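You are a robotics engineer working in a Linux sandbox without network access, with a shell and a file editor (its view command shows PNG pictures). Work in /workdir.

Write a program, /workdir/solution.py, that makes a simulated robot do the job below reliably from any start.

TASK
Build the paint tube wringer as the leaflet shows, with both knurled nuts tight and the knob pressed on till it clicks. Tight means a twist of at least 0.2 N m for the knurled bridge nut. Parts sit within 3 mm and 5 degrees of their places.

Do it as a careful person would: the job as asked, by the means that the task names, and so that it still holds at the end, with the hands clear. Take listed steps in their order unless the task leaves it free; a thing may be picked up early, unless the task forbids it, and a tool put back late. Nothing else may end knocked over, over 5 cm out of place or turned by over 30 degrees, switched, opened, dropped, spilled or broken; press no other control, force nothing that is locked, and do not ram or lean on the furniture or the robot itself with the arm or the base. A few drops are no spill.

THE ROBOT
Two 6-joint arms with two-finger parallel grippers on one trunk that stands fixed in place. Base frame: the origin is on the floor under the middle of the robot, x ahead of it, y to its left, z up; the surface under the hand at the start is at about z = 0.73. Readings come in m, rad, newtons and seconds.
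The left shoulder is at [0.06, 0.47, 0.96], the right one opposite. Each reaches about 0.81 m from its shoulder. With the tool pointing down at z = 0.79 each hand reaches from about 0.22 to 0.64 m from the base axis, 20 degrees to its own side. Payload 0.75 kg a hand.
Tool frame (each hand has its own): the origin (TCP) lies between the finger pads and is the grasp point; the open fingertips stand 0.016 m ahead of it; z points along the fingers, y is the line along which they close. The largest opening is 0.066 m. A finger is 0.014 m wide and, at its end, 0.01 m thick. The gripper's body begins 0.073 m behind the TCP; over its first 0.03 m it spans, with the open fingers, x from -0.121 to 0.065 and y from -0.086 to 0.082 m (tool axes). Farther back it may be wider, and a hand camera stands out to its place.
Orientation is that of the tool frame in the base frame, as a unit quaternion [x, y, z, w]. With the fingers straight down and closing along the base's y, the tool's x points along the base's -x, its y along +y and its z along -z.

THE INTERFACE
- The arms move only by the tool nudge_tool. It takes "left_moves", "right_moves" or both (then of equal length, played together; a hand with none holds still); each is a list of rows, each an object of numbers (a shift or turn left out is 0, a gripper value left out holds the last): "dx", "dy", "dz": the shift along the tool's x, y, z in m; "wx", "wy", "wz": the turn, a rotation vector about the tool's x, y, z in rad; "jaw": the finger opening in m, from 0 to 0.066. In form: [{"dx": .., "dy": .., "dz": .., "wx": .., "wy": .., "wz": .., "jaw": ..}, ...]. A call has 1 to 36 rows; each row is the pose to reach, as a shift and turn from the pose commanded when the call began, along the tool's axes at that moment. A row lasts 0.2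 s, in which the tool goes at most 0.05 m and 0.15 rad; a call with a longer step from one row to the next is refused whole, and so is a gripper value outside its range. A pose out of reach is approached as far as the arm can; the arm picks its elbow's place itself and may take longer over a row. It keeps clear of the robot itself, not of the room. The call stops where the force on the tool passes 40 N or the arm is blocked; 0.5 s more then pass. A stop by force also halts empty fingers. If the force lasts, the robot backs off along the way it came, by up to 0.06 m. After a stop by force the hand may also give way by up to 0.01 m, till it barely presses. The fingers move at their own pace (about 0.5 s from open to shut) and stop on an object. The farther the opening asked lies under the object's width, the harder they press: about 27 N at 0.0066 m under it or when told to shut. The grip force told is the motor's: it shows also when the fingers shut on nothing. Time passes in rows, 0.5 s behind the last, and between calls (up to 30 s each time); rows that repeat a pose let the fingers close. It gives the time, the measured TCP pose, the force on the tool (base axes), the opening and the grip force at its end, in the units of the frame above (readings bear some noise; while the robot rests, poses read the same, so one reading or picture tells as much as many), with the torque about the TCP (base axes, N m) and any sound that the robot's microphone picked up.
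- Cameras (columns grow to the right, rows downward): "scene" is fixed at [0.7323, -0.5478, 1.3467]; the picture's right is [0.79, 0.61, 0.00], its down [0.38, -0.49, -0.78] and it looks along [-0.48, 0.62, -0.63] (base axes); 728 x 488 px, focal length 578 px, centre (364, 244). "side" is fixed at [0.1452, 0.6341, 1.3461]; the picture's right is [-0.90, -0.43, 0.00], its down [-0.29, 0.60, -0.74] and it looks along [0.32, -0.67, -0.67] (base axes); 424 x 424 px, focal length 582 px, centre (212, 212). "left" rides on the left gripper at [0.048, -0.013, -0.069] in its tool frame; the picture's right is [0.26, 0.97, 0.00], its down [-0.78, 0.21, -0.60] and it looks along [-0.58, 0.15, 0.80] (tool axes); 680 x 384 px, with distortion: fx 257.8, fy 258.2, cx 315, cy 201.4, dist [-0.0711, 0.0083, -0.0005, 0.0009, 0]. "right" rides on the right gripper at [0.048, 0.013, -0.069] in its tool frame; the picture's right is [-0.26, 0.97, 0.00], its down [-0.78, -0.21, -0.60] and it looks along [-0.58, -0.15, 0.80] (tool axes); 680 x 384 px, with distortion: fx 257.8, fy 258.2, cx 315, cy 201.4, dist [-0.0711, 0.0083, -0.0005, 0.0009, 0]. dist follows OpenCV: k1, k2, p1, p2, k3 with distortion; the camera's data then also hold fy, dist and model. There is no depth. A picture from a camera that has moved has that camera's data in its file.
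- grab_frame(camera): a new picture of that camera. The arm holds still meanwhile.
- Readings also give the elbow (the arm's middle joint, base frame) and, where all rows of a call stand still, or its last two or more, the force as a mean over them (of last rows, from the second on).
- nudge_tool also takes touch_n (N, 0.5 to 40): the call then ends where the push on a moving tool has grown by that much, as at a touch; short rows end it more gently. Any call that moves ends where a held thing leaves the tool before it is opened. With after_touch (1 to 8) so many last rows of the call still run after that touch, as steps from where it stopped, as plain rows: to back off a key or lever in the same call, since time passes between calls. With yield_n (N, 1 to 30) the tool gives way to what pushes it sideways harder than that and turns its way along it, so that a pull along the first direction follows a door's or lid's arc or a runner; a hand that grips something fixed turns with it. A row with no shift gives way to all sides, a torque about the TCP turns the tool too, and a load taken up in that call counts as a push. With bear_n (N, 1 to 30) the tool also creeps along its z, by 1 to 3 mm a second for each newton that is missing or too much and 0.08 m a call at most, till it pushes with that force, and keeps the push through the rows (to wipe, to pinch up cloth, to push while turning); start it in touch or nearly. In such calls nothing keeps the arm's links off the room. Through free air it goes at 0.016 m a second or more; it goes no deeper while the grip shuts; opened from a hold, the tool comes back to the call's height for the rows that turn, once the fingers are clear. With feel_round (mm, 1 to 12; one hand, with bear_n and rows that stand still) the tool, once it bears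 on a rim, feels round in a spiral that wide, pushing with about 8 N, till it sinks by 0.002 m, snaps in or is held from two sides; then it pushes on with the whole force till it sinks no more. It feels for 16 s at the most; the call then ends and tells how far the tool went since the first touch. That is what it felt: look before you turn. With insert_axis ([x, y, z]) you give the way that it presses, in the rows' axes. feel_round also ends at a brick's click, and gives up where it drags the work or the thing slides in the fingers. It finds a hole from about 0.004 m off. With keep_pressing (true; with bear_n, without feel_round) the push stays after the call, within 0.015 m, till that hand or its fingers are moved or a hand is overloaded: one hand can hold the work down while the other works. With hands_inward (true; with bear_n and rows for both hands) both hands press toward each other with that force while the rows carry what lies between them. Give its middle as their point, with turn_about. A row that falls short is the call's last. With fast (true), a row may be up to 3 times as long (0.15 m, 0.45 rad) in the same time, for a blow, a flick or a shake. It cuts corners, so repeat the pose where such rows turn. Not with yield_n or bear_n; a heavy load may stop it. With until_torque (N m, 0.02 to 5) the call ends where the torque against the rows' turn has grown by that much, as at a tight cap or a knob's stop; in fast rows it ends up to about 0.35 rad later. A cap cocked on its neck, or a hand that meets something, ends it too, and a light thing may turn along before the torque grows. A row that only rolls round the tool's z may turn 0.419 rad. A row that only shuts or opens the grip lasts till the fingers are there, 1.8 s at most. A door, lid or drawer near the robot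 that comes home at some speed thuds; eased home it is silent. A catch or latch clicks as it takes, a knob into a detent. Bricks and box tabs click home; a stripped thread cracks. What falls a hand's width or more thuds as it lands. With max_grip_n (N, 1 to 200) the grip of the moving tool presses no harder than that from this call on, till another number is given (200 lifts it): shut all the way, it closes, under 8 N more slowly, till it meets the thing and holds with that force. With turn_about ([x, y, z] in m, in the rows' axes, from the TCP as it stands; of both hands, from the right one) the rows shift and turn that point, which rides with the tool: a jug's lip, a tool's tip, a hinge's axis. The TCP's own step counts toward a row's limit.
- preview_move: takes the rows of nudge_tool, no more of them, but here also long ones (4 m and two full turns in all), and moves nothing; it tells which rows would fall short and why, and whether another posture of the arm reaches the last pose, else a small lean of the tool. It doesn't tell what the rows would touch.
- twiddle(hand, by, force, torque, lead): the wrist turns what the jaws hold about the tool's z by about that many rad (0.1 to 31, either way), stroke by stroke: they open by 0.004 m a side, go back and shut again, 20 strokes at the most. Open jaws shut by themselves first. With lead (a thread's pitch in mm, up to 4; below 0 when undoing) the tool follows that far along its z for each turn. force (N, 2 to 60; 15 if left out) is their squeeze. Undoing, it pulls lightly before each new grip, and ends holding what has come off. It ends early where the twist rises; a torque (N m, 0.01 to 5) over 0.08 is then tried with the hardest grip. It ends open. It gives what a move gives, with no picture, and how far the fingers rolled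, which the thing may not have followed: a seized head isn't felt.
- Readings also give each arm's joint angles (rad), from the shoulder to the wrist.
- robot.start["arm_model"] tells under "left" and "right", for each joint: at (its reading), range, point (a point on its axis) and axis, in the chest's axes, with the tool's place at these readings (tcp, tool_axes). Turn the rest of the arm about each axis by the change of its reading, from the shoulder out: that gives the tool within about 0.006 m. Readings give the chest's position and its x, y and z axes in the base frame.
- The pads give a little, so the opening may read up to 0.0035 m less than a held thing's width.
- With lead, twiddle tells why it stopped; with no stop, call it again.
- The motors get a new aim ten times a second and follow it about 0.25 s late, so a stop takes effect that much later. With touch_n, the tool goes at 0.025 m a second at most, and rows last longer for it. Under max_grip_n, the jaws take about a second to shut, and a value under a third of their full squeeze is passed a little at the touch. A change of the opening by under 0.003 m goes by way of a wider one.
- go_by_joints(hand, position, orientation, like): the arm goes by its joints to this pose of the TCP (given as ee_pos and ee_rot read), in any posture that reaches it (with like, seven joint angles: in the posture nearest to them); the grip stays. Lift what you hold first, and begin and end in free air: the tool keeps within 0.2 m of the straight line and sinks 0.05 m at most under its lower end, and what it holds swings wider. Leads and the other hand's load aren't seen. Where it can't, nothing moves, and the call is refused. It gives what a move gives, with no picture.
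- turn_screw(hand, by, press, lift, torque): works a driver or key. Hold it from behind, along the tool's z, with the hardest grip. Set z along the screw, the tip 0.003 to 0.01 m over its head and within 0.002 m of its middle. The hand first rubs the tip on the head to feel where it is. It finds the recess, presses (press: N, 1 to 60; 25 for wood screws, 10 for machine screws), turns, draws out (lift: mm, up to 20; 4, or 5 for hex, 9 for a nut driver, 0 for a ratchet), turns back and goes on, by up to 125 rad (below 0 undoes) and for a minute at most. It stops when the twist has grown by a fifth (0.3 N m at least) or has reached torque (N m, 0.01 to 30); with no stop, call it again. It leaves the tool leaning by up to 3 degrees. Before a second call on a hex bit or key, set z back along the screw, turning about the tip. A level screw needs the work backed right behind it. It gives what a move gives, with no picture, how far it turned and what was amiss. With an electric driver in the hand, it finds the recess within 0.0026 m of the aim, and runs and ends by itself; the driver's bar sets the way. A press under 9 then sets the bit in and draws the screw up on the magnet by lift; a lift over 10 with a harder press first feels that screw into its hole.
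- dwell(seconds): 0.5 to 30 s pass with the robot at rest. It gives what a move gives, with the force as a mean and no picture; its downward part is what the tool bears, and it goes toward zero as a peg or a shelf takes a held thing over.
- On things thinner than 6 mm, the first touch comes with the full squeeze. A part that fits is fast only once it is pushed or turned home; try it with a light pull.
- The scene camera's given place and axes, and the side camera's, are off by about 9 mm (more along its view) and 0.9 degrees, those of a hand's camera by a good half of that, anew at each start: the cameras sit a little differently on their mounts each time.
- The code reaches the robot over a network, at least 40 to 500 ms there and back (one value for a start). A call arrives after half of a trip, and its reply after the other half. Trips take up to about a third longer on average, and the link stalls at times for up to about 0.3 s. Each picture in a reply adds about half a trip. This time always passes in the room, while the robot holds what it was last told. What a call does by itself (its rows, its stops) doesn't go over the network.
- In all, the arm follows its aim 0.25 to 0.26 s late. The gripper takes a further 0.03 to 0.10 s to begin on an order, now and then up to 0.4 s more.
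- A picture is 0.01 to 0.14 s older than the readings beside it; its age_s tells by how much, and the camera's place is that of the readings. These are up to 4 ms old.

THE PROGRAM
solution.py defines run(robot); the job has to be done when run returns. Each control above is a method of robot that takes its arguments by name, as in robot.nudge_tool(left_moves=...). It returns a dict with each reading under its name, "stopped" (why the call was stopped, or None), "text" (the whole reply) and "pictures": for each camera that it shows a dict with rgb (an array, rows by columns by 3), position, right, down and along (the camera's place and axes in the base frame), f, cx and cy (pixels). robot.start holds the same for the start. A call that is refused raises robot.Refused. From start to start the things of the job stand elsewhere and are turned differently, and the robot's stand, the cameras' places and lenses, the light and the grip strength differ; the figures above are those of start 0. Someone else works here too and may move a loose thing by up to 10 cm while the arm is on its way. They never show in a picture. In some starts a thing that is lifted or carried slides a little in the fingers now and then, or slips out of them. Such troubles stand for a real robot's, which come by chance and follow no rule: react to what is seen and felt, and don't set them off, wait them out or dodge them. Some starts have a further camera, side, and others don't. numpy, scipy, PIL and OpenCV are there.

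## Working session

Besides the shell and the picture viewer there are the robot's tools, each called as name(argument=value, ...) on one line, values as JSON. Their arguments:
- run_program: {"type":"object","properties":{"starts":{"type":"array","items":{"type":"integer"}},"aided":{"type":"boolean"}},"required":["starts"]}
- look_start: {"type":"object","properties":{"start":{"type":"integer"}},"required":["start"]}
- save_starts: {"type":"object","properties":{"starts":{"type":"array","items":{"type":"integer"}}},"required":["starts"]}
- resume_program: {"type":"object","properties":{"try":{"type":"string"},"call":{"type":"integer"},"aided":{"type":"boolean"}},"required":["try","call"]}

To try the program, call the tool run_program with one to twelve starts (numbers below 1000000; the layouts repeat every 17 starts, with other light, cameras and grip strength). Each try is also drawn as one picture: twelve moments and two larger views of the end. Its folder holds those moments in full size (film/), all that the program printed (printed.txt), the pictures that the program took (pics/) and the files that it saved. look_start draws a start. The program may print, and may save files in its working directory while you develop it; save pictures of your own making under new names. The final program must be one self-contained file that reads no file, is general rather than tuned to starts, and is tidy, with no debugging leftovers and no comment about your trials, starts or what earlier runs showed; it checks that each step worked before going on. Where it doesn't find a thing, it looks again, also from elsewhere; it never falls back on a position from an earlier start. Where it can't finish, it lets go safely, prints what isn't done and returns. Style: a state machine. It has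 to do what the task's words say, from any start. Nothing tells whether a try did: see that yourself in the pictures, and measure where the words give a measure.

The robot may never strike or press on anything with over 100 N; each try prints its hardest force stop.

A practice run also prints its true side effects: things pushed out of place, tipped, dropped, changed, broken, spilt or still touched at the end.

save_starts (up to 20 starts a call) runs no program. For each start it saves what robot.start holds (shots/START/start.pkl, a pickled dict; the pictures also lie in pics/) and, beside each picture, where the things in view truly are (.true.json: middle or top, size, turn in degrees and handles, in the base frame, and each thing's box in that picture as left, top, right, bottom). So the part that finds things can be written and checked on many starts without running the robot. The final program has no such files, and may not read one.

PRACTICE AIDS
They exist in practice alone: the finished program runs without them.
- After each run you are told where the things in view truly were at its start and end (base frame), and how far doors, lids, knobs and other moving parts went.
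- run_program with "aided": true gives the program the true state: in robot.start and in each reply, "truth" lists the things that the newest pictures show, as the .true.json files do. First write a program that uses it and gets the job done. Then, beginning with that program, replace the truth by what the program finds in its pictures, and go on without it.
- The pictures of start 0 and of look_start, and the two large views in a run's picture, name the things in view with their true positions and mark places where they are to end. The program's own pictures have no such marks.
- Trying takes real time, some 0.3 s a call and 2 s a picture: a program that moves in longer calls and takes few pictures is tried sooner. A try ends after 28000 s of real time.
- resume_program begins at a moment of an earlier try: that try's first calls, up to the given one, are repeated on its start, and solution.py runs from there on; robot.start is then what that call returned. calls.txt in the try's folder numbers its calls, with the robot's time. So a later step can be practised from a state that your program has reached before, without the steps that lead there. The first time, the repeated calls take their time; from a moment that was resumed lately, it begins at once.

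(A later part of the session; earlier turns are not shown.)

```bash
cd /workdir; cat src/35_kinds.py src/40_search.py src/27_parts.py
```

```text
# ---------------------------------------------------------------------------------------------- grips

class Grip:
    """A way to hold a part: the tool's pose in the part's frame. A rough one only serves to shift the part."""

    def __init__(self, tool, width, opening, cost=0.0, rough=False):
        self.tool, self.width, self.opening, self.cost, self.rough = tool, width, opening, cost, rough


def grip_from_above(lying, point, floor, width, opening, lean, skew=0, cost=0.0, rough=False):
    """For a part with the attitude lying: the jaws close along y, the middle line of their pads passes through the point,
    and their ends come down to floor below it (mm). The tool leans about y and is skewed about x (degrees)."""
    rot = DOWN @ rot_y(np.radians(lean))
    back = pose(None, -EZ * (floor * MM + (PAD @ rot[2]).min()) / rot[2, 2])
    tool = pose(lying.T @ turn(EX * np.radians(skew)) @ rot, np.array(point) * MM) @ back
    return Grip(tool, width * MM, opening * MM, cost + (lean / 25) ** 2, rough)


class Kind:
    """A sort of part: its shape and look, how it may be held, how it is symmetric, how it may lie, and the points that guide it in.
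    One without grips stands on the mat throughout."""

    def __init__(self, shape, tint, grips, turns, rests, guides=((0, 0, 0),), twin=None):
        self.shape, self.tint, self.grips, self.rests = shape, tint, grips, rests
        self.guides = np.array(guides) * MM
        self.fine_grips = [grip for grip in grips if not grip.rough]
        self.stands = not grips
        self.twin = None if twin is None else pose(twin)
        self.turns = [pose(rot) for rot in turns]
        body = shape.bodies[0]
        self.centre = (body.min(0) + body.max(0)) / 2
        self.inside = self.centre + 0.6 * (np.linspace(body, self.centre, 3, endpoint=False).reshape(-1, 3) - self.centre)

    def squared(self, place):
        """The same pose of a round part, with its x level."""
        if len(self.turns) == 1:
            return place
        axis = place[:3, 2]
        x = unit(np.cross(EZ, axis) if abs(axis[2]) < 0.995 else np.cross(EY, axis))
        return pose(np.c_[x, np.cross(axis, x), axis], place[:3, 3])

    def uprights(self, place):
        """The part's own directions that point up when it lies on a level floor."""
        if self.shape in (STEEL, BRASS):
            return [unit(place[2, :3] * [1, 1, 0])]
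        return [BRIDGE_REST[2]] if self.shape is BRIDGE else [EZ, -EZ]

    def between_jaws(self, held):
        """How a part with this pose in the tool's frame comes to sit when the jaws shut: in their middle, its axis along the pads."""
        axis = held[:3, 1 if self.shape is BRIDGE else 2]
        rot = swing(axis, axis * [1, 0, 1]) @ held[:3, :3]
        return pose(rot, carry(held, self.centre) * [1, 0, 1] - rot @ self.centre)

    def next_rests(self, place):
        """The attitudes to lay the part down in. One that lies on its face is turned over by way of its rim."""
        if self.shape in (STEEL, BRASS):
            return [rot @ ALONG_SHAFT for rot in about_z(90)]
        if place[2, 2] < -0.3:
            return [rot @ rot_y(np.pi / 2) for rot in about_z(45)]
        if self.shape is BRIDGE:
            return [rot @ BRIDGE_REST for rot in about_z(45)]
        return [np.eye(3)]

    def lying(self, rot, spot, floor=0.0):
        """The pose with this attitude, its centre over the spot and its lowest point on the floor."""
        height = 0.0 if self.stands else -(self.shape.corners @ rot[2]).min()
        return pose(rot, [*(spot[:2] - (rot @ self.centre)[:2]), floor + height])


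def about_z(step):
    return [rot_z(angle) for angle in np.radians(np.arange(0, 360, step))]


def round_rests():
    tipped = [rot @ rot_y(angle) for angle in (0.75, 1.7) for rot in about_z(45)]
    return [np.eye(3), rot_y(np.pi)] + tipped


def roller_grips():
    return [grip_from_above(rot_z(flip) @ ALONG_SHAFT, (0, 0, along), depth + 0.08 * abs(lean), 21.4, 35, lean,
                            cost=abs(along) / 12 + (8.5 - depth) / 3)
            for flip in (-np.pi / 2, np.pi / 2) for lean in range(-30, 31, 10) for along in (0, -12, 12) for depth in (8.5, 5.5)]


def bridge_grips():
    """The bridge lies aslant on its feet; jaws that come nearer to level get deeper round it."""
    skews, floors = {10: 0.0, 14: 1.0, 0: 0.5, -10: 1.5}, {6: 0.0, 3.5: 1.0, 0: 4.0}
    return [grip_from_above(rot_z(side * np.pi / 2), (0, along, 4.5), floor, 46, 55, lean, skew * side,
                            skews[skew] + floors[floor] + abs(along) / 12, rough=abs(along) > 15)
            for skew in skews for floor in floors for side in (-1, 1) for along in (0, -15, 15, -30, 30, -42, 42)
            for lean in (0, -8, 8, -15, 15, -22, 22, -30, 30, -37, 37, -45, 45)]


def round_grips(middle, floor, rough_floors, width, weight):
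    """Across the rim of a nut or knob, whose middle is this far from the hub's end: lying on its hub, on its face, or on its rim."""
    grips = [grip_from_above(np.eye(3), (0, 0, middle), floor, width, width + 13, lean) for lean in range(-50, 51, 5)]
    for lying, depth in zip((np.eye(3), rot_y(np.pi), rot_y(np.pi / 2), rot_y(-np.pi / 2)), (*rough_floors, 7, 7)):
        grips += [grip_from_above(lying, (0, 0, middle), depth - less, width, width + 8, lean, skew, 1 + abs(skew) / 8 + less / 2, rough=True)
                  for lean in range(-56, 57, 4) for skew in range(-16, 17, 4) for less in (0, 3.5) if abs(lean) + 2 * abs(skew) <= 60]
    for grip in grips:
        grip.cost *= weight
    return grips


def frame_kind(parts):
    """The frame with these parts on their seats."""
    bodies = FRAME.bodies + [carry(part.seat, body) for part in parts for body in part.kind.shape.bodies]
    return Kind(Shape([body / MM for body in bodies], step=3), "red", [], [np.eye(3)], about_z(15))


BRIDGE_REST = rot_y(0.283)
JOURNALS, BRIDGE_HOLES = ((0, 0, -40), (0, 0, 40)), ((10, -STUD_Y, 0), (10, STUD_Y, 0))
ROLLER_RESTS = [rot @ ALONG_SHAFT for rot in about_z(22.5)]
STEEL_KIND = Kind(STEEL, "grey", roller_grips(), about_z(10), ROLLER_RESTS, JOURNALS, rot_y(np.pi))
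BRASS_KIND = Kind(BRASS, "gold", roller_grips(), about_z(10) + [rot_y(np.pi) @ rot for rot in about_z(10)], ROLLER_RESTS[:8], JOURNALS)
BRIDGE_KIND = Kind(BRIDGE, "black", bridge_grips(), [np.eye(3)],
                   [rot @ rot_y(tip) for rot in about_z(15) for tip in (0, 0.283, 0.55)], BRIDGE_HOLES, rot_z(np.pi))
NUT_KIND = Kind(NUT, "gold", round_grips(8, 6, (5, 4.5), 26.4, 1), about_z(15), round_rests())
KNOB_KIND = Kind(KNOB, "cream", round_grips(14, 8, (4, 6), 37.6, 0.5), about_z(7.5), round_rests())


# ---------------------------------------------------------------------------------------------- finding parts

FLAT = np.array([4 * MM, 4 * MM, 1e-6, 1e-6, 1e-6, 0.05])
LOOSE = np.array([6 * MM, 6 * MM, 5 * MM, 0.25, 0.25, 0.25])
SEARCH_CELL = 0.003
SEARCH_AREA = np.stack(np.meshgrid(np.arange(-0.2, 0.19, SEARCH_CELL), np.arange(-0.43, 0.4, SEARCH_CELL), [0.008], indexing="ij"), -1)[:, :, 0]
LEDGES = np.array([80, 15, 40, 62]) * MM


def floor_at(points):
    return np.where((np.abs(np.asarray(points)[..., :2]) < MAT_HALF).all(-1), 0.0, TABLE)


def in_sight(view, points, others):
    seen = view.shows(points)
    for shape, place in others:
        seen[seen] = ~shape.hides(place, view.place[:3, 3], points[seen])
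    return seen


def cover(kind, place, views, others):
    """The share of the part's place that has the part's colour."""
    points = carry(place, kind.inside)
    seen = [hit for view in views for hit in view.tinted(kind.tint, points)[in_sight(view, points, others)]]
    return np.mean(seen) if len(seen) > 3 else 0.0


def best_views(views, spot, others, count):
    """The views that show this spot best."""
    points = spot + np.r_[ring(0.015, 0.0, 8), [[0, 0, 0.005]]]
    worth = np.array([in_sight(view, points, others).mean() ** 2 / norm(view.place[:3, 3] - spot) for view in views])
    return [views[i] for i in np.argsort(-worth)[:count] if worth[i] > 0]


def colour_map(tint, views, others, level):
    """Over the table: the share of the views that see this colour there, just above a level."""
    points = SEARCH_AREA.reshape(-1, 3) + level * EZ
    votes, looks = np.zeros((2, len(points)), np.float32)
    for view in views:
        seen = unit(view.place[:3, 3] - points)[:, 2] > 0.4
        seen[seen] = in_sight(view, points[seen], others)
        votes[seen] += view.tinted(tint, points[seen])
        looks += seen
    return ((votes + 0.1) / (looks + 0.3)).reshape(SEARCH_AREA.shape[:2])


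def guesses(kind, views, others, count, level):
    """For each patch of the part's colour and about its size, the ways the part might lie there."""
    share, matches = colour_map(kind.tint, views, others, level), []
    half = int(kind.shape.radius / SEARCH_CELL) + 5
    for rot in kind.rests:
        outline = ((kind.shape.bodies[0] - kind.centre) @ rot.T)[:, 1::-1] / SEARCH_CELL + half
        inside = cv2.fillConvexPoly(np.zeros((2 * half + 1,) * 2, np.float32), cv2.convexHull(outline.round().astype(np.int32)), 1)
        around = grow(inside, 9) - inside
        matches.append(cv2.filter2D(share, -1, inside / inside.sum() - around / around.sum()))
    matches = np.array(matches)
    best = matches.max(0)
    peaks = np.argwhere((best >= cv2.dilate(best, np.ones((11, 11)))) & (best > 0.1))
    for i, j in sorted(peaks, key=lambda peak: -best[tuple(peak)])[:count]:
        near = np.s_[max(i - 3, 0):i + 4, max(j - 3, 0):j + 4]
        spots = [(match[near].max(), SEARCH_AREA[near].reshape(-1, 3)[match[near].argmax()]) for match in matches]
        yield [kind.lying(rot, spot, level or floor_at(spot)) for rot, (match, spot) in zip(kind.rests, spots) if match > 0.65 * best[i, j]]


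def rate(kind, guess, views, others, spread, spans):
    """The fitted pose, and from 0 to 1 how well edges and colour agree with it."""
    place, score = fit(kind.shape, guess, views, spread, others, spans)
    corners = carry(place, kind.shape.corners)
    sunk = max(0.0, (floor_at(corners) - corners[:, 2]).max() - 2 * MM)
    return place, score * np.sqrt(cover(kind, place, views, others)) - 30 * sunk


def identify(kind, starts, views, others):
    """The pose that best explains the pictures, from these first guesses. A plain way of lying is preferred."""
    views = best_views(views, carry(starts[0], kind.centre), others, 7)
    spread = FLAT * 2 if kind.stands else LOOSE

    def top(found):
        return sorted(found, key=lambda item: -item[1])

    tries = top(rate(kind, start, views[:3], others, spread, (12, 8, 5)) for start in starts)
    place, score = top(rate(kind, place, views, others, spread, (8, 5, 3)) for place, _ in tries[:4])[0]
    if kind.twin is not None:
        place, score = top(rate(kind, place @ flip, views, others, spread, (4, 3)) for flip in (np.eye(4), kind.twin))[0]
    spot = carry(place, kind.centre)
    for upright in kind.uprights(place):
        if angle_between(place[:3, :3] @ upright, EZ) < 0.25:
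            rest = kind.lying(swing(place[:3, :3] @ upright, EZ) @ place[:3, :3], spot, floor_at(spot))
            rest, rest_score = rate(kind, rest, views, others, FLAT, (4, 3))
            if rest_score > 0.88 * score:
                return kind.squared(rest), max(score, rest_score)
    return kind.squared(place), score


def search(kind, views, others, count, hints, possible):
    """Up to count possible poses of parts of this kind, with their scores, the surest first.
    It tries the hinted poses, then the table, then the frame's ledges."""
    found = []
    levels, least = ([0.0], 0.17) if kind.stands else ([0.0, *LEDGES], 0.25)
    for starts in chain(hints, *(guesses(kind, views, others, 2 if level else count + 3, level) for level in levels)):
        found = sorted(found + [identify(kind, starts, views, others)], key=lambda item: -item[1])
        LOG("  candidates", *[x for item in found[:3] for x in item])
        found = [(place, score) for k, (place, score) in enumerate(found)
                 if score > least and possible(place) and all(norm(place[:3, 3] - better[:3, 3]) > 0.015 for better, _ in found[:k])]
        if sum(score > 0.5 for _, score in found) >= count:
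            break
    return found[:count]


# ---------------------------------------------------------------------------------------------- the kit

SLOT_X, STUD_X, STUD_Y, STUD_TOP, CHEEK_TOP = 20.0, 37.0, 40.0, 93.3, 74.0
BRIDGE_THICK = 9.0
SHAFT_END = 67.6
ALONG_SHAFT = turn([np.pi / 2, 0, 0])


def frame_shape():
    bodies = [block((-55, 59.6), (-57.8, 57.8), (5, 15)), block((-49.3, -20.6), (-25.3, 25.3), (15, 19.5)),
              prism([(-9.7, 15), (52, 15), (46, CHEEK_TOP), (2, CHEEK_TOP)], (46, 49.7))]
    for side in (-1, 1):
        faces = (34.2 * side, 46 * side)
        bodies += [prism([(-9.7, 15), (15.7, 15), (15.7, 69), (13.8, CHEEK_TOP), (2, CHEEK_TOP)], faces),
                   prism([(52, 15), (24.3, 15), (24.3, 69), (26.2, CHEEK_TOP), (46, CHEEK_TOP)], faces),
                   block((14, 26), faces, (15, 33.7)),
                   rod((2.7, CHEEK_TOP), (2.7, STUD_TOP - 1), (1.8, STUD_TOP), sides=12, at=(STUD_X, STUD_Y * side))]
    return Shape(bodies, step=3)


def roller_shape(long_end):
    return Shape([rod((10.8, -32.5), (10.8, 32.5)), rod((3, -44.3), (3.8, -43.3), (3.8, long_end - 1), (3, long_end), sides=12)])


FRAME = frame_shape()
STEEL, BRASS = roller_shape(SHAFT_END), roller_shape(44.3)
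BRIDGE = Shape([block((-23, 23), (-51.9, 51.9), (0, BRIDGE_THICK))] + [block((-10, -4), (y - 4, y + 4), (-8, 0)) for y in (-40, 40)],
               [(ring(3.2, z, 12, (10, y)), way * EZ) for y in (-STUD_Y, STUD_Y) for z, way in ((BRIDGE_THICK, 1), (0, -1))])
NUT = Shape([rod((13.2, 4), (13.85, 4.8), (13.85, 13.2), (13.2, 14), sides=32), rod((6.5, 0), (6.5, 4), sides=16)],
            [(ring(3.2, 14, 12), EZ), (ring(3.2, 0, 12), -EZ)])
KNOB = Shape([rod((18.8, 8), (18.8, 19.8), (16, 23), sides=36), rod((9.5, 0), (9.5, 8), sides=20)], [(ring(4, 0, 10), -EZ)])


FIXTURES = Shape([block((x - 15, x + 15), (y - 5, y + 5), (0, 19)) for x in (-60, 40) for y in (134, 216)]
                 + [block((46, 88), (y - 5, y + 5), (0, 9)) for y in (-145, -195)] + [rod((4, 0), (4, 12), sides=8, at=(-105, -165))], step=20)
ROBOT_FRONT = 0.185
ROBOT_SLAB = Shape([block((-300, 179), (-700, 700), (770, 836))], step=500)


def spread_about(place, deviations, origin):
    """The covariance at an origin, in the outer axes, of deviations along and about the axes of a place."""
    lever = np.kron(np.eye(2), place[:3, :3])
    lever[:3, 3:] = np.cross(place[:3, :3].T, origin - place[:3, 3]).T
    return lever @ np.diag(np.asarray(deviations) ** 2) @ lever.T
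```

```bash
cd /workdir; cat src/50_planning.py src/25_shapes.py
```

```text
# ---------------------------------------------------------------------------------------------- room to move

def skin(body, step):
    """Points spread over the surface of a convex body."""
    points = []
    for a, b, c in body[ConvexHull(body).simplices]:
        n = int(max(norm(b - a), norm(c - a), norm(c - b)) / step * 1.5) + 1
        points += [a + (b - a) * i / n + (c - a) * j / n for i in range(n + 1) for j in range(n + 1 - i)]
    points = np.concatenate([body, points])
    return np.concatenate([body, points[np.unique((points / step).round(), axis=0, return_index=True)[1]]])


PALM = MM * np.concatenate([skin(body, 9) for body in (
    block((-24, 24), (-86, 86), (-100, -73)), block((22, 66), (-32, 32), (-95, -69)), rod((42, -100), (42, -235), sides=12),
    prism([(-24, -80), (-112, -92), (-122, -100), (-122, -122), (-80, -140), (-24, -140)], (-24, 24)))])
ONE_FINGER = np.concatenate([skin(body.reshape(-1, 3), 4 * MM) for body in [PAD] + [finger(0, 1)[k:k + 2] for k in range(1, len(FINGER) - 1)]])
RELEASE = 9 * MM
RELAY_COST, MISHAP_COST, DETOUR_COST = 2.0, 4.0, 15.0
ALIKE = np.array([0.012, 0.012, 0.012, 0.2, 0.2, 0.2])
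ROOMY_SPOT = np.array([-0.1, -0.08])
ARC_STEP = 0.135


def fingers(opening):
    one = ONE_FINGER + [0, opening / 2, 0]
    return np.concatenate([one, one * [1, -1, 1]])


class Terrain:
    """The height of everything around the mat, as a map, and the tool's poses in which a pick has failed."""

    CELL, CORNER, SIZE = 0.002, np.array([-0.5, -0.6]), (460, 600)
    LEAFLET_FOOT, LEAFLET_SLOPE, LEAFLET_TOP = 0.18, 2.1, 0.27
    MARGINS = ((6 * MM, 16 * MM, 0.0), (4 * MM, 10 * MM, 0.7), (2 * MM, 4 * MM, 3.0))

    def __init__(self, solids, mishaps=()):
        self.mishaps = mishaps
        self.cells = self.CORNER + self.CELL * np.moveaxis(np.indices(self.SIZE), 0, -1)
        self.floor = floor_at(self.cells).astype(np.float32)
        leaflet = np.minimum((self.cells[..., 0] - self.LEAFLET_FOOT) * self.LEAFLET_SLOPE, self.LEAFLET_TOP)
        self.things = np.where(leaflet > 0, leaflet, -1).astype(np.float32)
        self.maps = {}
        for shape, place in solids:
            for body, planes in zip(shape.bodies, shape.planes):
                self._add(carry(place, body), planes @ inverse(place))

    def _add(self, corners, planes):
        low, high = self._cell(corners.min(0)), self._cell(corners.max(0)) + 1
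        area = np.s_[low[0]:high[0], low[1]:high[1]]
        slope = np.where(np.abs(planes[:, 2]) < 1e-4, 1e-4, planes[:, 2])
        level = -(self.cells[area] @ planes[:, :2].T + planes[:, 3] - 0.5 * MM) / slope
        top, bottom = level[..., slope > 0].min(-1), level[..., slope < 0].max(-1)
        self.things[area] = np.maximum(self.things[area], np.where(top >= bottom, top, -1))

    def _cell(self, points):
        return np.clip(((points[..., :2] - self.CORNER) / self.CELL).round().astype(int), 0, np.array(self.SIZE) - 1)

    def rise(self, points, margin, grazing=False):
        """How far the points must go up to keep the margin; grazing ones may come close to the floor."""
        if (margin, grazing) not in self.maps:
            disc = cv2.getStructuringElement(cv2.MORPH_ELLIPSE, (2 * round(margin / self.CELL) + 1,) * 2)
            floor = cv2.dilate(self.floor, np.ones((3, 3))) if grazing else cv2.dilate(self.floor, disc) + margin
            self.maps[margin, grazing] = np.maximum(floor, cv2.dilate(self.things, disc) + margin)
        return (self.maps[margin, grazing][tuple(self._cell(points).T)] - points[:, 2]).max()

    def tightness(self, tools, opening):
        """A cost for how closely the hand passes other things at these poses; infinite where it would touch."""
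        tips, palm = (np.concatenate([carry(tool, points) for tool in tools]) for points in (fingers(opening), PALM))
        for tip_margin, palm_margin, cost in self.MARGINS:
            if self.rise(tips, tip_margin, grazing=True) <= 0 and self.rise(palm, palm_margin) <= 0:
                return cost
        return np.inf

    def wariness(self, tool):
        return MISHAP_COST * sum(norm(gap(tool, mishap) / ALIKE) < 1 for mishap in self.mishaps)


def backed(tool, distance):
    return shifted(tool, -distance * tool[:3, 2])


def raised(place, height):
    return shifted(place, height * EZ)


def awkwardness(arm, tool):
    """A cost for nearing full stretch, the shoulder's stop or a straight wrist, for jaws that close aslant and for a twisted wrist."""
    q = arm.joints(tool)
    nearness = np.array([(arm.stretch(tool) - 0.555) / 0.025, (q[1] - 1.13) / 0.04, (0.45 - q[4]) / 0.15])
    return (nearness.clip(0) ** 2).sum() + 6 * tool[2, 1] ** 2 + 0.05 * norm(q[[3, 5]])


class Choice:
    """An arm, a grip, and the tool's pose for them."""

    def __init__(self, cost, arm, grip, tool):
        self.cost, self.arm, self.grip, self.tool = cost, arm, grip, tool
        self.arc = None

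    @property
    def total(self):
        return self.cost + self.grip.cost


def choose(arm, grip, places, terrain, way_in=None):
    """The best of a part's equivalent poses to hold it in. With way_in, the part comes from that side and the camera looks ahead."""
    best = Choice(np.inf, arm, grip, None)
    tools = [place @ grip.tool for place in places]
    tools = [tool for tool in tools if tool[2, 2] < -0.5 and arm.reaches(tool)
             and (way_in is None or (tool @ arm.model.mount)[:3, 2] @ way_in < 0)]
    for cost, _, tool in sorted((awkwardness(arm, t) + terrain.wariness(t), i, t) for i, t in enumerate(tools)):
        if cost >= best.cost:
            break
        path = [backed(tool, distance) for distance in (0, 0.008, 0.02, 0.045)]
        opening = grip.opening
        if way_in is not None:
            path += [shifted(tool, way_in * distance) for distance in (0.02, 0.04)]
            opening = grip.width + RELEASE
        cost += terrain.tightness(path, opening)
        if cost < best.cost and all(arm.reaches(step, REACH + 0.008, 0.18) for step in path):
            best = Choice(cost, arm, grip, tool)
    return best


def choices(arms, kind, grips, place, terrain, way_in=None):
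    """Every arm and grip that can hold a part in this pose."""
    found = (choose(arm, grip, [place @ turned for turned in kind.turns], terrain, way_in) for arm in arms for grip in grips)
    return {(choice.arm, choice.grip): choice for choice in found if choice.cost < np.inf}


def turning_choices(arms, seat, terrain):
    """Every arm and grip that can turn a nut on this seat, each with its longest clockwise arc of angles.
    Where the stud is too far for an upright tool, a leaning one swings round the stud's axis."""
    found = {}
    for arm, grip in ((arm, grip) for arm in arms for grip in NUT_KIND.fine_grips if grip.tool[2, 2] < -0.75):
        arcs, roll = [[]], -np.inf
        for angle in -ARC_STEP * np.arange(4 * np.pi / ARC_STEP):
            tool = seat @ pose(rot_z(angle)) @ grip.tool
            fine = arm.reaches(raised(tool, 0.01)) and abs(arm.joints(tool)[5]) < 2.8 and arm.joints(tool)[4] > 0.45
            if not fine or arm.joints(tool)[5] < roll:
                arcs.append([])
            if fine and terrain.tightness([raised(tool, 3 * MM)], grip.opening) < np.inf:
                arcs[-1].append(angle)
            else:
                arcs.append([])
            roll = arm.joints(tool)[5] if fine else -np.inf
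        arc = list(max(arcs, key=len))
        while arc and arm.stretch(seat @ pose(rot_z(arc[0])) @ grip.tool) > EASY_REACH:
            arc.pop(0)
        if len(arc) > 6:
            tool = seat @ pose(rot_z(arc[0])) @ grip.tool
            found[arm, grip] = Choice(100 / len(arc) - 2.5 - grip.cost / 2, arm, grip, tool)
            found[arm, grip].arc = np.array(arc)
    return found


def free_spots(kind, place, terrain):
    """The poses on the bare mat in which a part may be put down for a while."""
    for rest in kind.next_rests(place):
        for x in np.arange(-0.14, 0.141, 0.035):
            for y in np.arange(-0.225, 0.226, 0.0375):
                spot = kind.lying(rest, np.array([x, y]))
                outline = carry(spot, kind.shape.points)
                if (np.abs(outline[:, :2]) < MAT_HALF - 0.008).all() and terrain.rise(outline * [1, 1, 0] + 1e-4, 0.012, True) <= 0:
                    yield spot


def cheapest(found, count):
    """Of each arm's choices, the few that cost least."""
    found = sorted(found, key=lambda choice: choice.total)
    return [choice for k, choice in enumerate(found) if sum(other.arm is choice.arm for other in found[:k]) < count]


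def relay(kind, place, firsts, puts, terrain, limit=np.inf, height=0.0):
    """The best way to lay a part down, from this height, so that it can go on from there: its cost, the pick, and the pose to let it go in."""
    best, lasts = (limit, None, None), cheapest(puts.values(), 6)
    least = min([first.total for first in firsts], default=0.0)
    for spot in free_spots(kind, place, terrain):
        base = RELAY_COST + 3 * (norm(spot[:2, 3] - place[:2, 3]) + norm(spot[:2, 3]))
        ends = [spot @ turned for turned in kind.turns]
        onward = DETOUR_COST + 30 * norm(spot[:2, 3] - ROOMY_SPOT)
        for last in lasts:
            if last.total < min(best[0] - base - least, onward):
                onward = min(onward, last.total + choose(last.arm, last.grip, ends, terrain).cost)
        for first in firsts:
            cost = base + onward + first.total
            if cost < best[0]:
                put = choose(first.arm, first.grip, [raised(end, height) for end in ends], terrain, EZ)
                if cost + put.cost < best[0]:
                    best = (cost + put.cost, first, put.tool @ inverse(put.grip.tool))
    return best


def plan(arms, kind, place, puts, terrain):
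    """How to bring a part to one of the puts: the pick, and the put unless the part has to be laid down first."""
    picks = choices(arms, kind, kind.fine_grips, place, terrain)
    direct = [(picks[key].cost + put.total, picks[key], put) for key, put in puts.items() if key in picks]
    cost, pick, put = min(direct, key=lambda option: option[0], default=(np.inf, None, None))
    if cost > RELAY_COST + min(put.total for put in puts.values()) + 1:
        picks.update(choices(arms, kind, [grip for grip in kind.grips if grip.rough], place, terrain))
        cost, first, _ = relay(kind, place, cheapest(picks.values(), 10 if place[2, 2] > -0.3 else 60), puts, terrain, cost)
        if first is not None:
            pick, put = first, None
    LOG("plan", cost, pick and pick.arm.side, pick and pick.tool, put and put.tool)
    return pick, put
# ---------------------------------------------------------------------------------------------- shapes

def block(xs, ys, zs):
    return np.array([[x, y, z] for x in xs for y in ys for z in zs], float)


def ring(radius, height, sides=24, at=(0, 0)):
    angles = np.arange(sides) * 2 * np.pi / sides
    return np.c_[at[0] + radius * np.cos(angles), at[1] + radius * np.sin(angles), np.full(sides, height)]


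def rod(*rings, sides=24, at=(0, 0)):
    """A round body along z from (radius, height) pairs."""
    return np.concatenate([ring(radius, height, sides, at) for radius, height in rings])


def prism(outline, ys):
    return np.array([[x, y, z] for x, z in outline for y in ys], float)


PAD = block((-7, 7), (0, 10), (0, 16)) * MM
FINGER = [(16, -1.5, 8.5, 0, 2.5), (0, -8, 12.5, 1, 9.5), (-20, -16, 19.5, 2.2, 18.5), (-42, -27, 29, 3.5, 26),
          (-52, -27, 29, 4, 28), (-73, -22, 23, 5, 28)]


def finger(opening, side):
    """A finger's cross-sections in the tool's frame, from its tip back."""
    return np.array([[[x, side * (y + opening / MM / 2), z] for x, y in ((a, c), (b, c), (b, d), (a, d))]
                     for z, a, b, c, d in FINGER]) * MM


def finger_mask(view, mount, opening):
    mask = np.zeros((view.height, view.width), np.uint8)
    for side in (-1, 1):
        sections = finger(opening, side)
        for near, far in zip(sections, sections[1:]):
            points = np.linspace(near, far, 8).reshape(-1, 3)
            points = points[unit(points - mount[:3, 3]) @ mount[:3, 2] > 0.2]
            if len(points) > 2:
                cv2.fillConvexPoly(mask, cv2.convexHull(view.project(points, mount).round().astype(np.int32)), 1)
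    return grow(mask, 5)


class Shape:
    """A rigid thing as a union of convex bodies (corner points in mm), with points along its edges."""

    def __init__(self, bodies, holes=(), step=2.0):
        self.bodies = [np.asarray(body, float) * MM for body in bodies]
        self.planes, rows = [], []
        for body in self.bodies:
            hull = ConvexHull(body)
            self.planes.append(np.unique(hull.equations.round(6), axis=0))
            for i, j in ((i, j) for i, beside in enumerate(hull.neighbors) for j in beside if i < j):
                one, other = hull.equations[[i, j], :3]
                if one @ other < 0.9995:
                    a, b = body[np.intersect1d(hull.simplices[i], hull.simplices[j])]
                    count = max(1, round(norm(b - a) / MM / step))
                    rows += [[a + (b - a) * (k + 0.5) / count, unit(b - a), one, other] for k in range(count)]
        sharp = [one @ other < 0.8 for _, _, one, other in rows]
        for points, facing in holes:
            tangents = unit(np.roll(points, -1, 0) - np.roll(points, 1, 0))
            rows += [[point * MM, tangent, facing, facing] for point, tangent in zip(points, tangents)]
            sharp += [True] * len(points)
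        self.points, self.tangents, self.one, self.other = np.moveaxis(np.array(rows), 1, 0)
        self.sharp = np.array(sharp)
        self.corners = np.concatenate(self.bodies)
        self.middle = (self.corners.min(0) + self.corners.max(0)) / 2
        self.radius = norm(self.corners - self.middle).max()

    def hides(self, place, eye, points):
        """Which of the points lie behind this thing, as seen from the eye."""
        eye, points = carry(inverse(place), eye), carry(inverse(place), points)
        hidden = np.zeros(len(points), bool)
        near = np.nonzero(norm(np.cross(unit(points - eye), self.middle - eye)) < self.radius)[0]
        for planes in self.planes if len(near) else ():
            start, rate = planes[:, :3] @ eye + planes[:, 3] + 0.15 * MM, (points[near] - eye) @ planes[:, :3].T
            cut = -start / np.where(np.abs(rate) < 1e-12, 1e-12, rate)
            hidden[near] |= np.where(rate < 0, cut, 0).max(1).clip(0) < np.where(rate >= 0, cut, 1).min(1).clip(max=1)
        return hidden

    def edges(self, place, view, others=()):
        """The edge points that the view shows, their directions, and which of them belong to the outline."""
        eye = view.place[:3, 3]
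        sight = carry(inverse(place), eye) - self.points
        one, other = (sight * self.one).sum(1) > 0, (sight * self.other).sum(1) > 0
        index = np.nonzero((one != other) | (one & self.sharp))[0]
        index = index[view.shows(carry(place, self.points[index]), 6)]
        for shape, where in [(self, place), *others]:
            index = index[~shape.hides(where, eye, carry(place, self.points[index]))]
        return carry(place, self.points[index]), self.tangents[index] @ place[:3, :3].T, (one != other)[index]


COLOUR_MIX = np.array([[1, 1, 1], [2.5, -2.5, 0], [1, 1, -2]]).T / 3
CLEAR_EDGE = 0.06


def edge_peaks(view, points, tangents, span):
    """For each model point: its pixel, the direction across its edge, and the colour steps along that line."""
    pixels = view.project(points)
    along = unit(view.project(points + 0.1 * MM * tangents) - pixels)
    across = along[:, ::-1] * [-1, 1]
    steps = np.arange(-span - 1, span + 1.01, 0.5)
    probe = pixels[:, None, None] + steps[:, None, None] * across[:, None, None] + np.c_[[-1.2, 0, 1.2]] * along[:, None, None]
    colours = sample(view.soft, probe).mean(2)
    change = norm((colours[:, 2:] - colours[:, :-2]) @ COLOUR_MIX) / (colours.mean((1, 2))[:, None] + 25)
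    a, b, c = change[:, :-2], change[:, 1:-1], change[:, 2:]
    offsets = steps[2:-2] + 0.25 * np.clip((a - c) / np.minimum(a - 2 * b + c, -1e-9), -1, 1)
    strength = np.where((b > a) & (b >= c), b ** 2 / (b ** 2 + CLEAR_EDGE ** 2), 0)
    return pixels, across, offsets, strength * (0.5 + 0.5 * b / (change.max(1, keepdims=True) + 1e-9))


def fit(shape, guess, views, spread, others=(), spans=(8, 4, 3)):
    """Moves the shape onto the pictures' edges. The spread (six deviations in the outer axes, or their
    covariance) tells how far from the guess it may be. Gives the pose and a score from 0 to 1."""
    spread = np.asarray(spread, float)
    trust = np.linalg.inv(np.diag(spread ** 2) if spread.ndim == 1 else spread)
    place, score = guess, 0.0
    for span in spans:
        slopes, offsets, strengths = [], [], []
        for view in views:
            points, tangents, _ = shape.edges(place, view, others)
            if len(points):
                pixels, across, offset, strength = edge_peaks(view, points, tangents, span)
                slope = np.stack([((view.project(points + 1e-5 * e) - pixels) * across).sum(1) for e in np.eye(3)], 1) / 1e-5
                slopes.append(np.c_[slope, np.cross(points - place[:3, 3], slope)])
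                offsets.append(offset)
                strengths.append(strength)
        if sum(map(len, slopes)) < 12:
            return place, 0.0
        slope, offset, strength = map(np.concatenate, (slopes, offsets, strengths))
        step, away = np.zeros(6), gap(place, guess)
        for width in np.geomspace(span / 2.5, max(0.6, span / 7), 7):
            miss = offset - (slope @ step)[:, None]
            belief = strength * np.exp(-(miss / width) ** 2 / 2)
            belief /= belief.sum(1, keepdims=True) + 0.15
            weight = 0.5 / max(1, width) ** 2
            step += np.linalg.solve(weight * slope.T @ (slope * belief.sum(1)[:, None]) + trust,
                                    weight * slope.T @ (belief * miss).sum(1) - trust @ (away + step))
        place = stepped(place, step)
        score = (strength * np.exp(-(offset - (slope @ step)[:, None]) ** 2 / 2)).max(1).mean()
    return place, score


def best_of(fits):
    return max(fits, key=lambda found: found[1])
```

```bash
cd /workdir; cat src/30_arm.py; cat dev/rs.sh dev/go.py build.sh
```

```text
# ---------------------------------------------------------------------------------------------- arms

UPPER_ARM, ELBOW_OFFSET, FOREARM, HAND = 0.3059, 0.1959, 0.300, 0.1998
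REACH, EASY_REACH = 0.592, 0.58
OPEN = 0.066
MOST_TRIM = np.array([0, 0, 0, 0.04, 0.025, 0.05])
ROW_KEYS = ("dx", "dy", "dz", "wx", "wy", "wz")


def forward(shoulder, q):
    """Tool pose for the angles of waist, shoulder, elbow, forearm roll, wrist bend and wrist roll."""
    waist = rot_z(q[0])
    forearm = waist @ rot_y(q[1] + q[2])
    tool = forearm @ rot_z(q[3]) @ rot_y(q[4]) @ rot_z(q[5])
    upper = waist @ rot_y(q[1] + ELBOW_OFFSET)[:, 2]
    return pose(tool, shoulder + upper * UPPER_ARM + forearm[:, 2] * FOREARM + tool[:, 2] * HAND)


def backward(shoulder, tool):
    """The joint angles for a tool pose, with the elbow up."""
    wrist = tool[:3, 3] - tool[:3, 2] * HAND - shoulder
    span = np.clip(norm(wrist), 0.05, UPPER_ARM + FOREARM - 1e-6)
    waist, slope = np.arctan2(wrist[1], wrist[0]), np.arctan2(np.hypot(wrist[0], wrist[1]), wrist[2])
    upper = slope - np.arccos((UPPER_ARM ** 2 + span ** 2 - FOREARM ** 2) / (2 * UPPER_ARM * span)) - ELBOW_OFFSET
    fore = slope + np.arccos((FOREARM ** 2 + span ** 2 - UPPER_ARM ** 2) / (2 * FOREARM * span))
    rest = (rot_z(waist) @ rot_y(fore)).T @ tool[:3, :3]
    return np.array([waist, upper, fore - upper, np.arctan2(rest[1, 2], rest[0, 2]),
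                     np.arccos(np.clip(rest[2, 2], -1, 1)), np.arctan2(rest[2, 1], -rest[2, 0])])


class Calibration:
    """Turns an arm's read joint angles into its true pose: joint zeros, the arm's foot, the camera's mount."""

    SPREAD = np.r_[0.02, 0.01, 0.01, 0.05, 0.04, 0.06, 0.03, 0.03, 0.005, 0.005, 0.005, 0.03, [0.006] * 3, [0.007] * 3]

    def __init__(self, shoulder, base, mount):
        self.shoulder, self.base_guess, self.mount_guess = shoulder, base, mount
        self.sightings = []
        self._set(np.zeros(18))

    def _set(self, values):
        self.values, self.zeros = values, values[:6]
        self.base = stepped(self.base_guess, values[6:12])
        self.mount = stepped(self.mount_guess, values[12:])

    def tool(self, q):
        return self.base @ forward(self.shoulder, q + self.zeros)

    def joints(self, tool):
        return backward(self.shoulder, inverse(self.base) @ tool) - self.zeros

    def add(self, q, view):
        lever = np.eye(6)
        lever[:3, 3:] = np.cross(np.eye(3), view.place[:3, 2] * 0.085).T
        spread = lever @ np.linalg.inv(view.information) @ lever.T + np.diag(np.r_[[0.25 * MM] * 3, [0.0008] * 3] ** 2)
        self.sightings.append((q, view.place, np.linalg.cholesky(np.linalg.inv(spread)).T @ lever))

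        def errors(values):
            self._set(values)
            misses = [weight @ gap(place, self.tool(q) @ self.mount) for q, place, weight in self.sightings]
            return np.concatenate(misses + [values / self.SPREAD])

        self._set(least_squares(errors, self.values, x_scale=self.SPREAD, loss="soft_l1", f_scale=3, max_nfev=8).x)


class Friction:
    """How far each joint trails its command: a sag, and a dead band against the way it moves."""

    def __init__(self):
        self.state = np.c_[[0, -18, -9, 0, 0, 0], [5.5, 14, 5.5, 2.5, 3, 3.5]] * 1e-3
        self.spread = np.array([np.diag([5e-3, 2.5e-3]) ** 2] * 6)

    def lag(self, ways):
        return self.state[:, 0] + ways * self.state[:, 1]

    def unsettle(self, amount):
        self.spread += np.diag([amount, amount / 3]) ** 2

    def learn(self, ways, lags, noise):
        for j in np.nonzero(np.abs(ways) > 0.9)[0]:
            row = np.array([1, ways[j]])
            gain = self.spread[j] @ row / (row @ self.spread[j] @ row + noise ** 2)
            self.state[j] += gain * np.clip(lags[j] - row @ self.state[j], -0.012, 0.012)
            self.spread[j] -= np.outer(gain, row @ self.spread[j])
        self.state[:, 1] = np.clip(self.state[:, 1], 0.001, 0.03)


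class Arm:
    """One arm with its camera. Poses given to it and taken from it are true ones, in the mat's frame."""

    def __init__(self, robot, side, mat, sounds):
        start = robot.start
        self.robot, self.side = robot, side
        self.outward = 1 if side == "left" else -1
        self.shoulder = np.array(start["chest position"]) + start["arm_model"][side]["point"][1]
        self.sounds = sounds
        self.note(start)
        self.command = self.read
        self.model = Calibration(self.shoulder, inverse(mat), inverse(self.read) @ View(start["pictures"][side]).read)
        self.friction = Friction()
        self.ways, self.trim = np.zeros((2, 6))
        self.aim = self.q
        self.touch_up = np.eye(4)
        self.mat_colours = []

    def note(self, reply):
        self.read = pose(Rotation.from_quat(reply[self.side + "_ee_rot"]).as_matrix(), reply[self.side + "_ee_pos"])
        self.q = backward(self.shoulder, self.read)
        self.opening = reply[self.side + "_gripper_width"]
        self.force = np.array(reply.get(self.side + "_mean force", reply[self.side + "_contact_force"]))
        self.torque = np.array(reply[self.side + "_ft_torque"])
        self.sounds += [line for line in reply.get("text", "").splitlines() if line.startswith("heard")]
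        self.reply = reply
        return reply

    @property
    def tool(self):
        return self.touch_up @ self.model.tool(self.q)

    @property
    def root(self):
        return carry(self.model.base, self.shoulder)

    def joints(self, tool):
        return self.model.joints(inverse(self.touch_up) @ tool)

    def stretch(self, tool):
        return norm(tool[:3, 3] - tool[:3, 2] * HAND - self.root)

    def reaches(self, tool, limit=REACH, least_bend=0.3):
        if not 0.25 < self.stretch(tool) < limit:
            return False
        q = self.joints(tool)
        return q[1] < 1.195 and abs(q[3]) < 2.0 and least_bend < q[4] < 2.1 and abs(q[5]) < 2.95

    def pulled_in(self, tool):
        """The pose, moved toward the shoulder as far as it is out of reach."""
        while self.stretch(tool) > REACH + 0.008:
            tool = shifted(tool, unit(self.root - tool[:3, 3] + tool[:3, 2] * HAND) * MM)
        return tool

    def way_through(self, goals):
        """The tool's poses on the way, and whether the wrist stays clear of its straight position."""
        route = np.array(self.route(self.q, goals, 0.012))
        smooth = route[:, 4].min() > min(0.25, self.q[4] - 0.02) and np.abs(route[:, 3]).max() < 2.3
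        return [self.touch_up @ self.model.tool(q) for q in route], smooth

    def look(self, learn=False):
        """A picture from the hand camera, with the camera's true place."""
        view = View(self.robot.grab_frame(camera=self.side)["pictures"][self.side])
        view.fingers = finger_mask(view, self.model.mount, self.opening)
        guess = self.model.tool(self.q) @ self.model.mount
        fit = GridFit(view)
        if len(self.model.sightings) < 6 or not fit.run(guess, blind=False):
            fit.run(guess, blind=True)
            if len(self.model.sightings) >= 6 and norm(gap(view.place, guess)[:3]) > 8 * MM:
                view.place, view.located = guess, False
        if view.located and learn:
            self.model.add(self.q, view)
        elif view.located:
            self.touch_up = view.place @ inverse(guess)
        else:
            view.place = self.touch_up @ guess
        view.tool = view.place @ inverse(self.model.mount)
        if learn or not self.mat_colours:
            green = view.green()
            self.mat_colours.append(np.median(view.soft[green], 0) if green.any() else [70, 90, 80])
        view.mat_colour = np.median(self.mat_colours, 0)
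        return view

    def _route(self, start, goal, speed):
        """Joint angles along a straight line of the tool; the wrist roll goes the way its range allows."""
        a, b = forward(self.shoulder, start), forward(self.shoulder, goal)
        tip = turn_of(swing(a[:3, 2], b[:3, 2]))
        spin = abs(goal[5] - start[5]) + abs(goal[0] - start[0]) + abs(goal[3] - start[3]) + norm(tip)
        count = max(norm(b[:3, 3] - a[:3, 3]) / speed, spin / min(0.12, speed * 8))
        shares = np.arange(1, int(count) + 2) / (int(count) + 1)
        if count > 4:
            shares = np.r_[shares[0] / 3, shares[:-1], 1 - shares[0] / 3, 1 - shares[0] / 9, 1]
        route = []
        for share in shares:
            q = backward(self.shoulder, pose(turn(tip * share) @ a[:3, :3], a[:3, 3] + share * (b - a)[:3, 3]))
            q[5] = start[5] + share * (goal[5] - start[5])
            route.append(q)
        return route

    def route(self, start, goals, speed):
        route = [start]
        for goal in goals:
            route += self._route(route[-1], self.joints(goal), speed)
        return route

    def _send(self, commands):
        """Plays commanded poses, split where a step or a call would be too long."""
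        poses, last = [], self.command
        for command in commands:
            step = gap(command, last)
            parts = int(max(norm(step[:3]) / 0.048, norm(step[3:]) / 0.145)) + 1
            poses += [stepped(last, step * (k + 1) / parts) for k in range(parts)]
            last = command
        while poses:
            batch, poses = poses[:36], poses[36:]
            local = [inverse(self.command) @ p for p in batch]
            rows = [dict(zip(ROW_KEYS, np.r_[p[:3, 3], turn_of(p[:3, :3])].tolist())) for p in local]
            reply = self.note(self.robot.nudge_tool(**{self.side + "_moves": rows}))
            if reply["stopped"] or "short by" in reply["text"]:
                self.command, self.aim = self.read, self.q
                raise Trouble(f"{reply['stopped'] or 'a pose was out of reach'}")
            self.command = batch[-1]

    def follow(self, route, wait=1):
        """Plays joint angles, each joint led by its friction. The first row is where the arm is meant to be now."""
        commands, held = [], route[0].copy()
        for q in route[1:]:
            moving = np.abs(q - held) > 0.0006
            self.ways = np.where(moving, np.sign(q - held), self.ways)
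            held = np.where(moving, q, held)
            commands.append(forward(self.shoulder, q + self.trim + self.friction.lag(self.ways)))
        self.aim = route[-1]
        self.friction.unsettle(0.0008 + 0.006 * min(np.abs(route[-1] - route[0])[:5].max(), 0.6))
        self._send(commands + commands[-1:] * wait)

    def move(self, *goals, speed=0.03, free=True, wait=1):
        """Goes straight from goal to goal. Not free: the tool may touch something, so nothing is learnt from its lag."""
        route = self.route(self.q if free else self.aim, goals, speed)
        self.trim = self.trim * (not free)
        self.follow(route, wait)
        if free:
            lags = backward(self.shoulder, self.command) - self.q
            self.friction.learn(self.ways, lags, 0.0015 + 0.12 * min(speed, np.abs(route[-1] - route[0]).max() / 3))

    def swing_round(self, tools, first, last, wait=1):
        """Carries the tool through some of these closely spaced poses; joints that hardly take part rest in the middle of their play."""
        route = np.array([self.joints(tool) for tool in tools])
        still = np.ptp(route, axis=0) < 0.005
        route[:, still], self.ways[still] = route[:, still].mean(0), 0
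        self.follow(route[first:last + 1], wait)

    def bend(self, points, misses, axis):
        """Shifts points that ride with the tool across an axis by the wrist alone, whose joints stick least."""
        now = carry(self.model.tool(self.q), points)
        slopes = np.array([(carry(self.model.tool(self.q + 1e-4 * e), points) - now) / 1e-4 for e in np.eye(6)[3:]])
        slopes = sideways(slopes, axis).reshape(3, -1)
        step = np.r_[0, 0, 0, np.linalg.solve(slopes @ slopes.T + 1e-4 * np.eye(3), slopes @ misses.ravel())]
        trim = np.clip(self.trim + step, -MOST_TRIM, MOST_TRIM)
        command = forward(self.shoulder, backward(self.shoulder, self.command) + trim - self.trim)
        self.trim = trim
        self._send([command] * 2)

    def wiggle(self, radius):
        """Circles the fingers twice by the wrist, to free a part that rests on an edge."""
        middle, commands = backward(self.shoulder, self.command), []
        for angle, share in zip(np.arange(20) * np.pi / 4, np.interp(np.arange(20), (-1, 4, 14, 18), (0, 1, 1, 0))):
            roll, bend = share * radius / HAND * np.array([np.sin(angle) / np.sin(self.q[4]), np.cos(angle)])
            commands.append(forward(self.shoulder, middle + [0, 0, 0, roll, bend, -roll * np.cos(self.q[4])]))
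        self._send(commands)

    def settle(self, goal, points, axis, within, along=np.inf, tries=6):
        """Corrects the pose till points that ride with the tool are where the goal puts them, across and along an axis."""
        for left in range(tries, -1, -1):
            misses = carry(goal, points) - carry(self.tool, points)
            level, aside = abs(misses.mean(0) @ axis) < along, norm(sideways(misses, axis)).max()
            LOG("  settle", misses.mean(0) * 1e3, aside * 1e3)
            if level and aside < within:
                return True
            if left and level and (aside < 3 * MM or along == np.inf):
                self.bend(points, sideways(misses, axis), axis)
            elif left:
                self.move(goal, speed=0.008)
        return False

    def relax(self):
        """Takes away what push the arm has on the thing that it holds or touches."""
        self.ways, self.trim = np.zeros((2, 6))
        self.follow([self.q] * 2)

    def set_jaws(self, opening):
        self.note(self.robot.nudge_tool(**{self.side + "_moves": [{"jaw": float(opening)}] * 3}))

    def reset_command(self, goal=None):
        """Goes by the joints to a pose in free air, so that the commanded pose is known exactly again."""
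        self.aim = self.q if goal is None else self.joints(goal)
        self.command = forward(self.shoulder, self.aim + self.friction.lag(0))
        self.ways, self.trim = np.zeros((2, 6))
        self.note(self.robot.go_by_joints(hand=self.side, position=self.command[:3, 3].tolist(),
                                          orientation=Rotation.from_matrix(self.command[:3, :3]).as_quat().tolist(),
                                          like=self.reply[self.side + "_joint angles"]))


#!/bin/bash
# rs.sh RUN N STATE [UNTIL] -> solution.py resumes there;  no args -> whole run
if [ $# = 0 ]; then c="go.whole(robot)"; else c="go.resume(robot,'$1',$2,'$3','$4')"; fi
printf "import sys; sys.path.insert(0,'/workdir/dev')\nimport go\ndef run(robot):\n    $c\n" > /workdir/solution.py
import sys; sys.path.insert(0,'/workdir/dev')
import resource,main,harness as H,traceback,numpy as np,time
main.MOST_TROUBLES=5
def drive(robot,job,state,until=None):
    t0=time.time()
    try:
        while state and not (until and until in (state.__name__, job.part and job.part.name)):
            state=job.step(state)
            if state and state.__name__!='choose_part': H.save(robot,job,state.__name__+' '+(job.part.name if job.part else ''))
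    except Exception as e:
        main.LOG(traceback.format_exc()); print('FAILED',state.__name__,robot.n,repr(e))
    print('calls',robot.n,'t',robot.clock,'real',int(time.time()-t0),'cpu',int(time.process_time()),'MB',resource.getrusage(0).ru_maxrss>>10)
def resume(robot,run,n,name,until=None):
    robot,job=H.resume(robot,run,n)
    drive(robot,job,getattr(job,name),until)
def whole(robot):
    robot=H.wrap(robot); job=main.Job(robot); drive(robot,job,job.look_round)
#!/bin/bash
# dev/main.py = src with LOG lines; dev/final.py = the same without them
cd /workdir; cat src/[0-9]*.py > dev/main.py; grep -v '^\s*LOG(' dev/main.py > dev/final.py
cat >> dev/main.py <<'X'

def LOG(*a): pass
X
python3 -m py_compile dev/main.py dev/final.py
```

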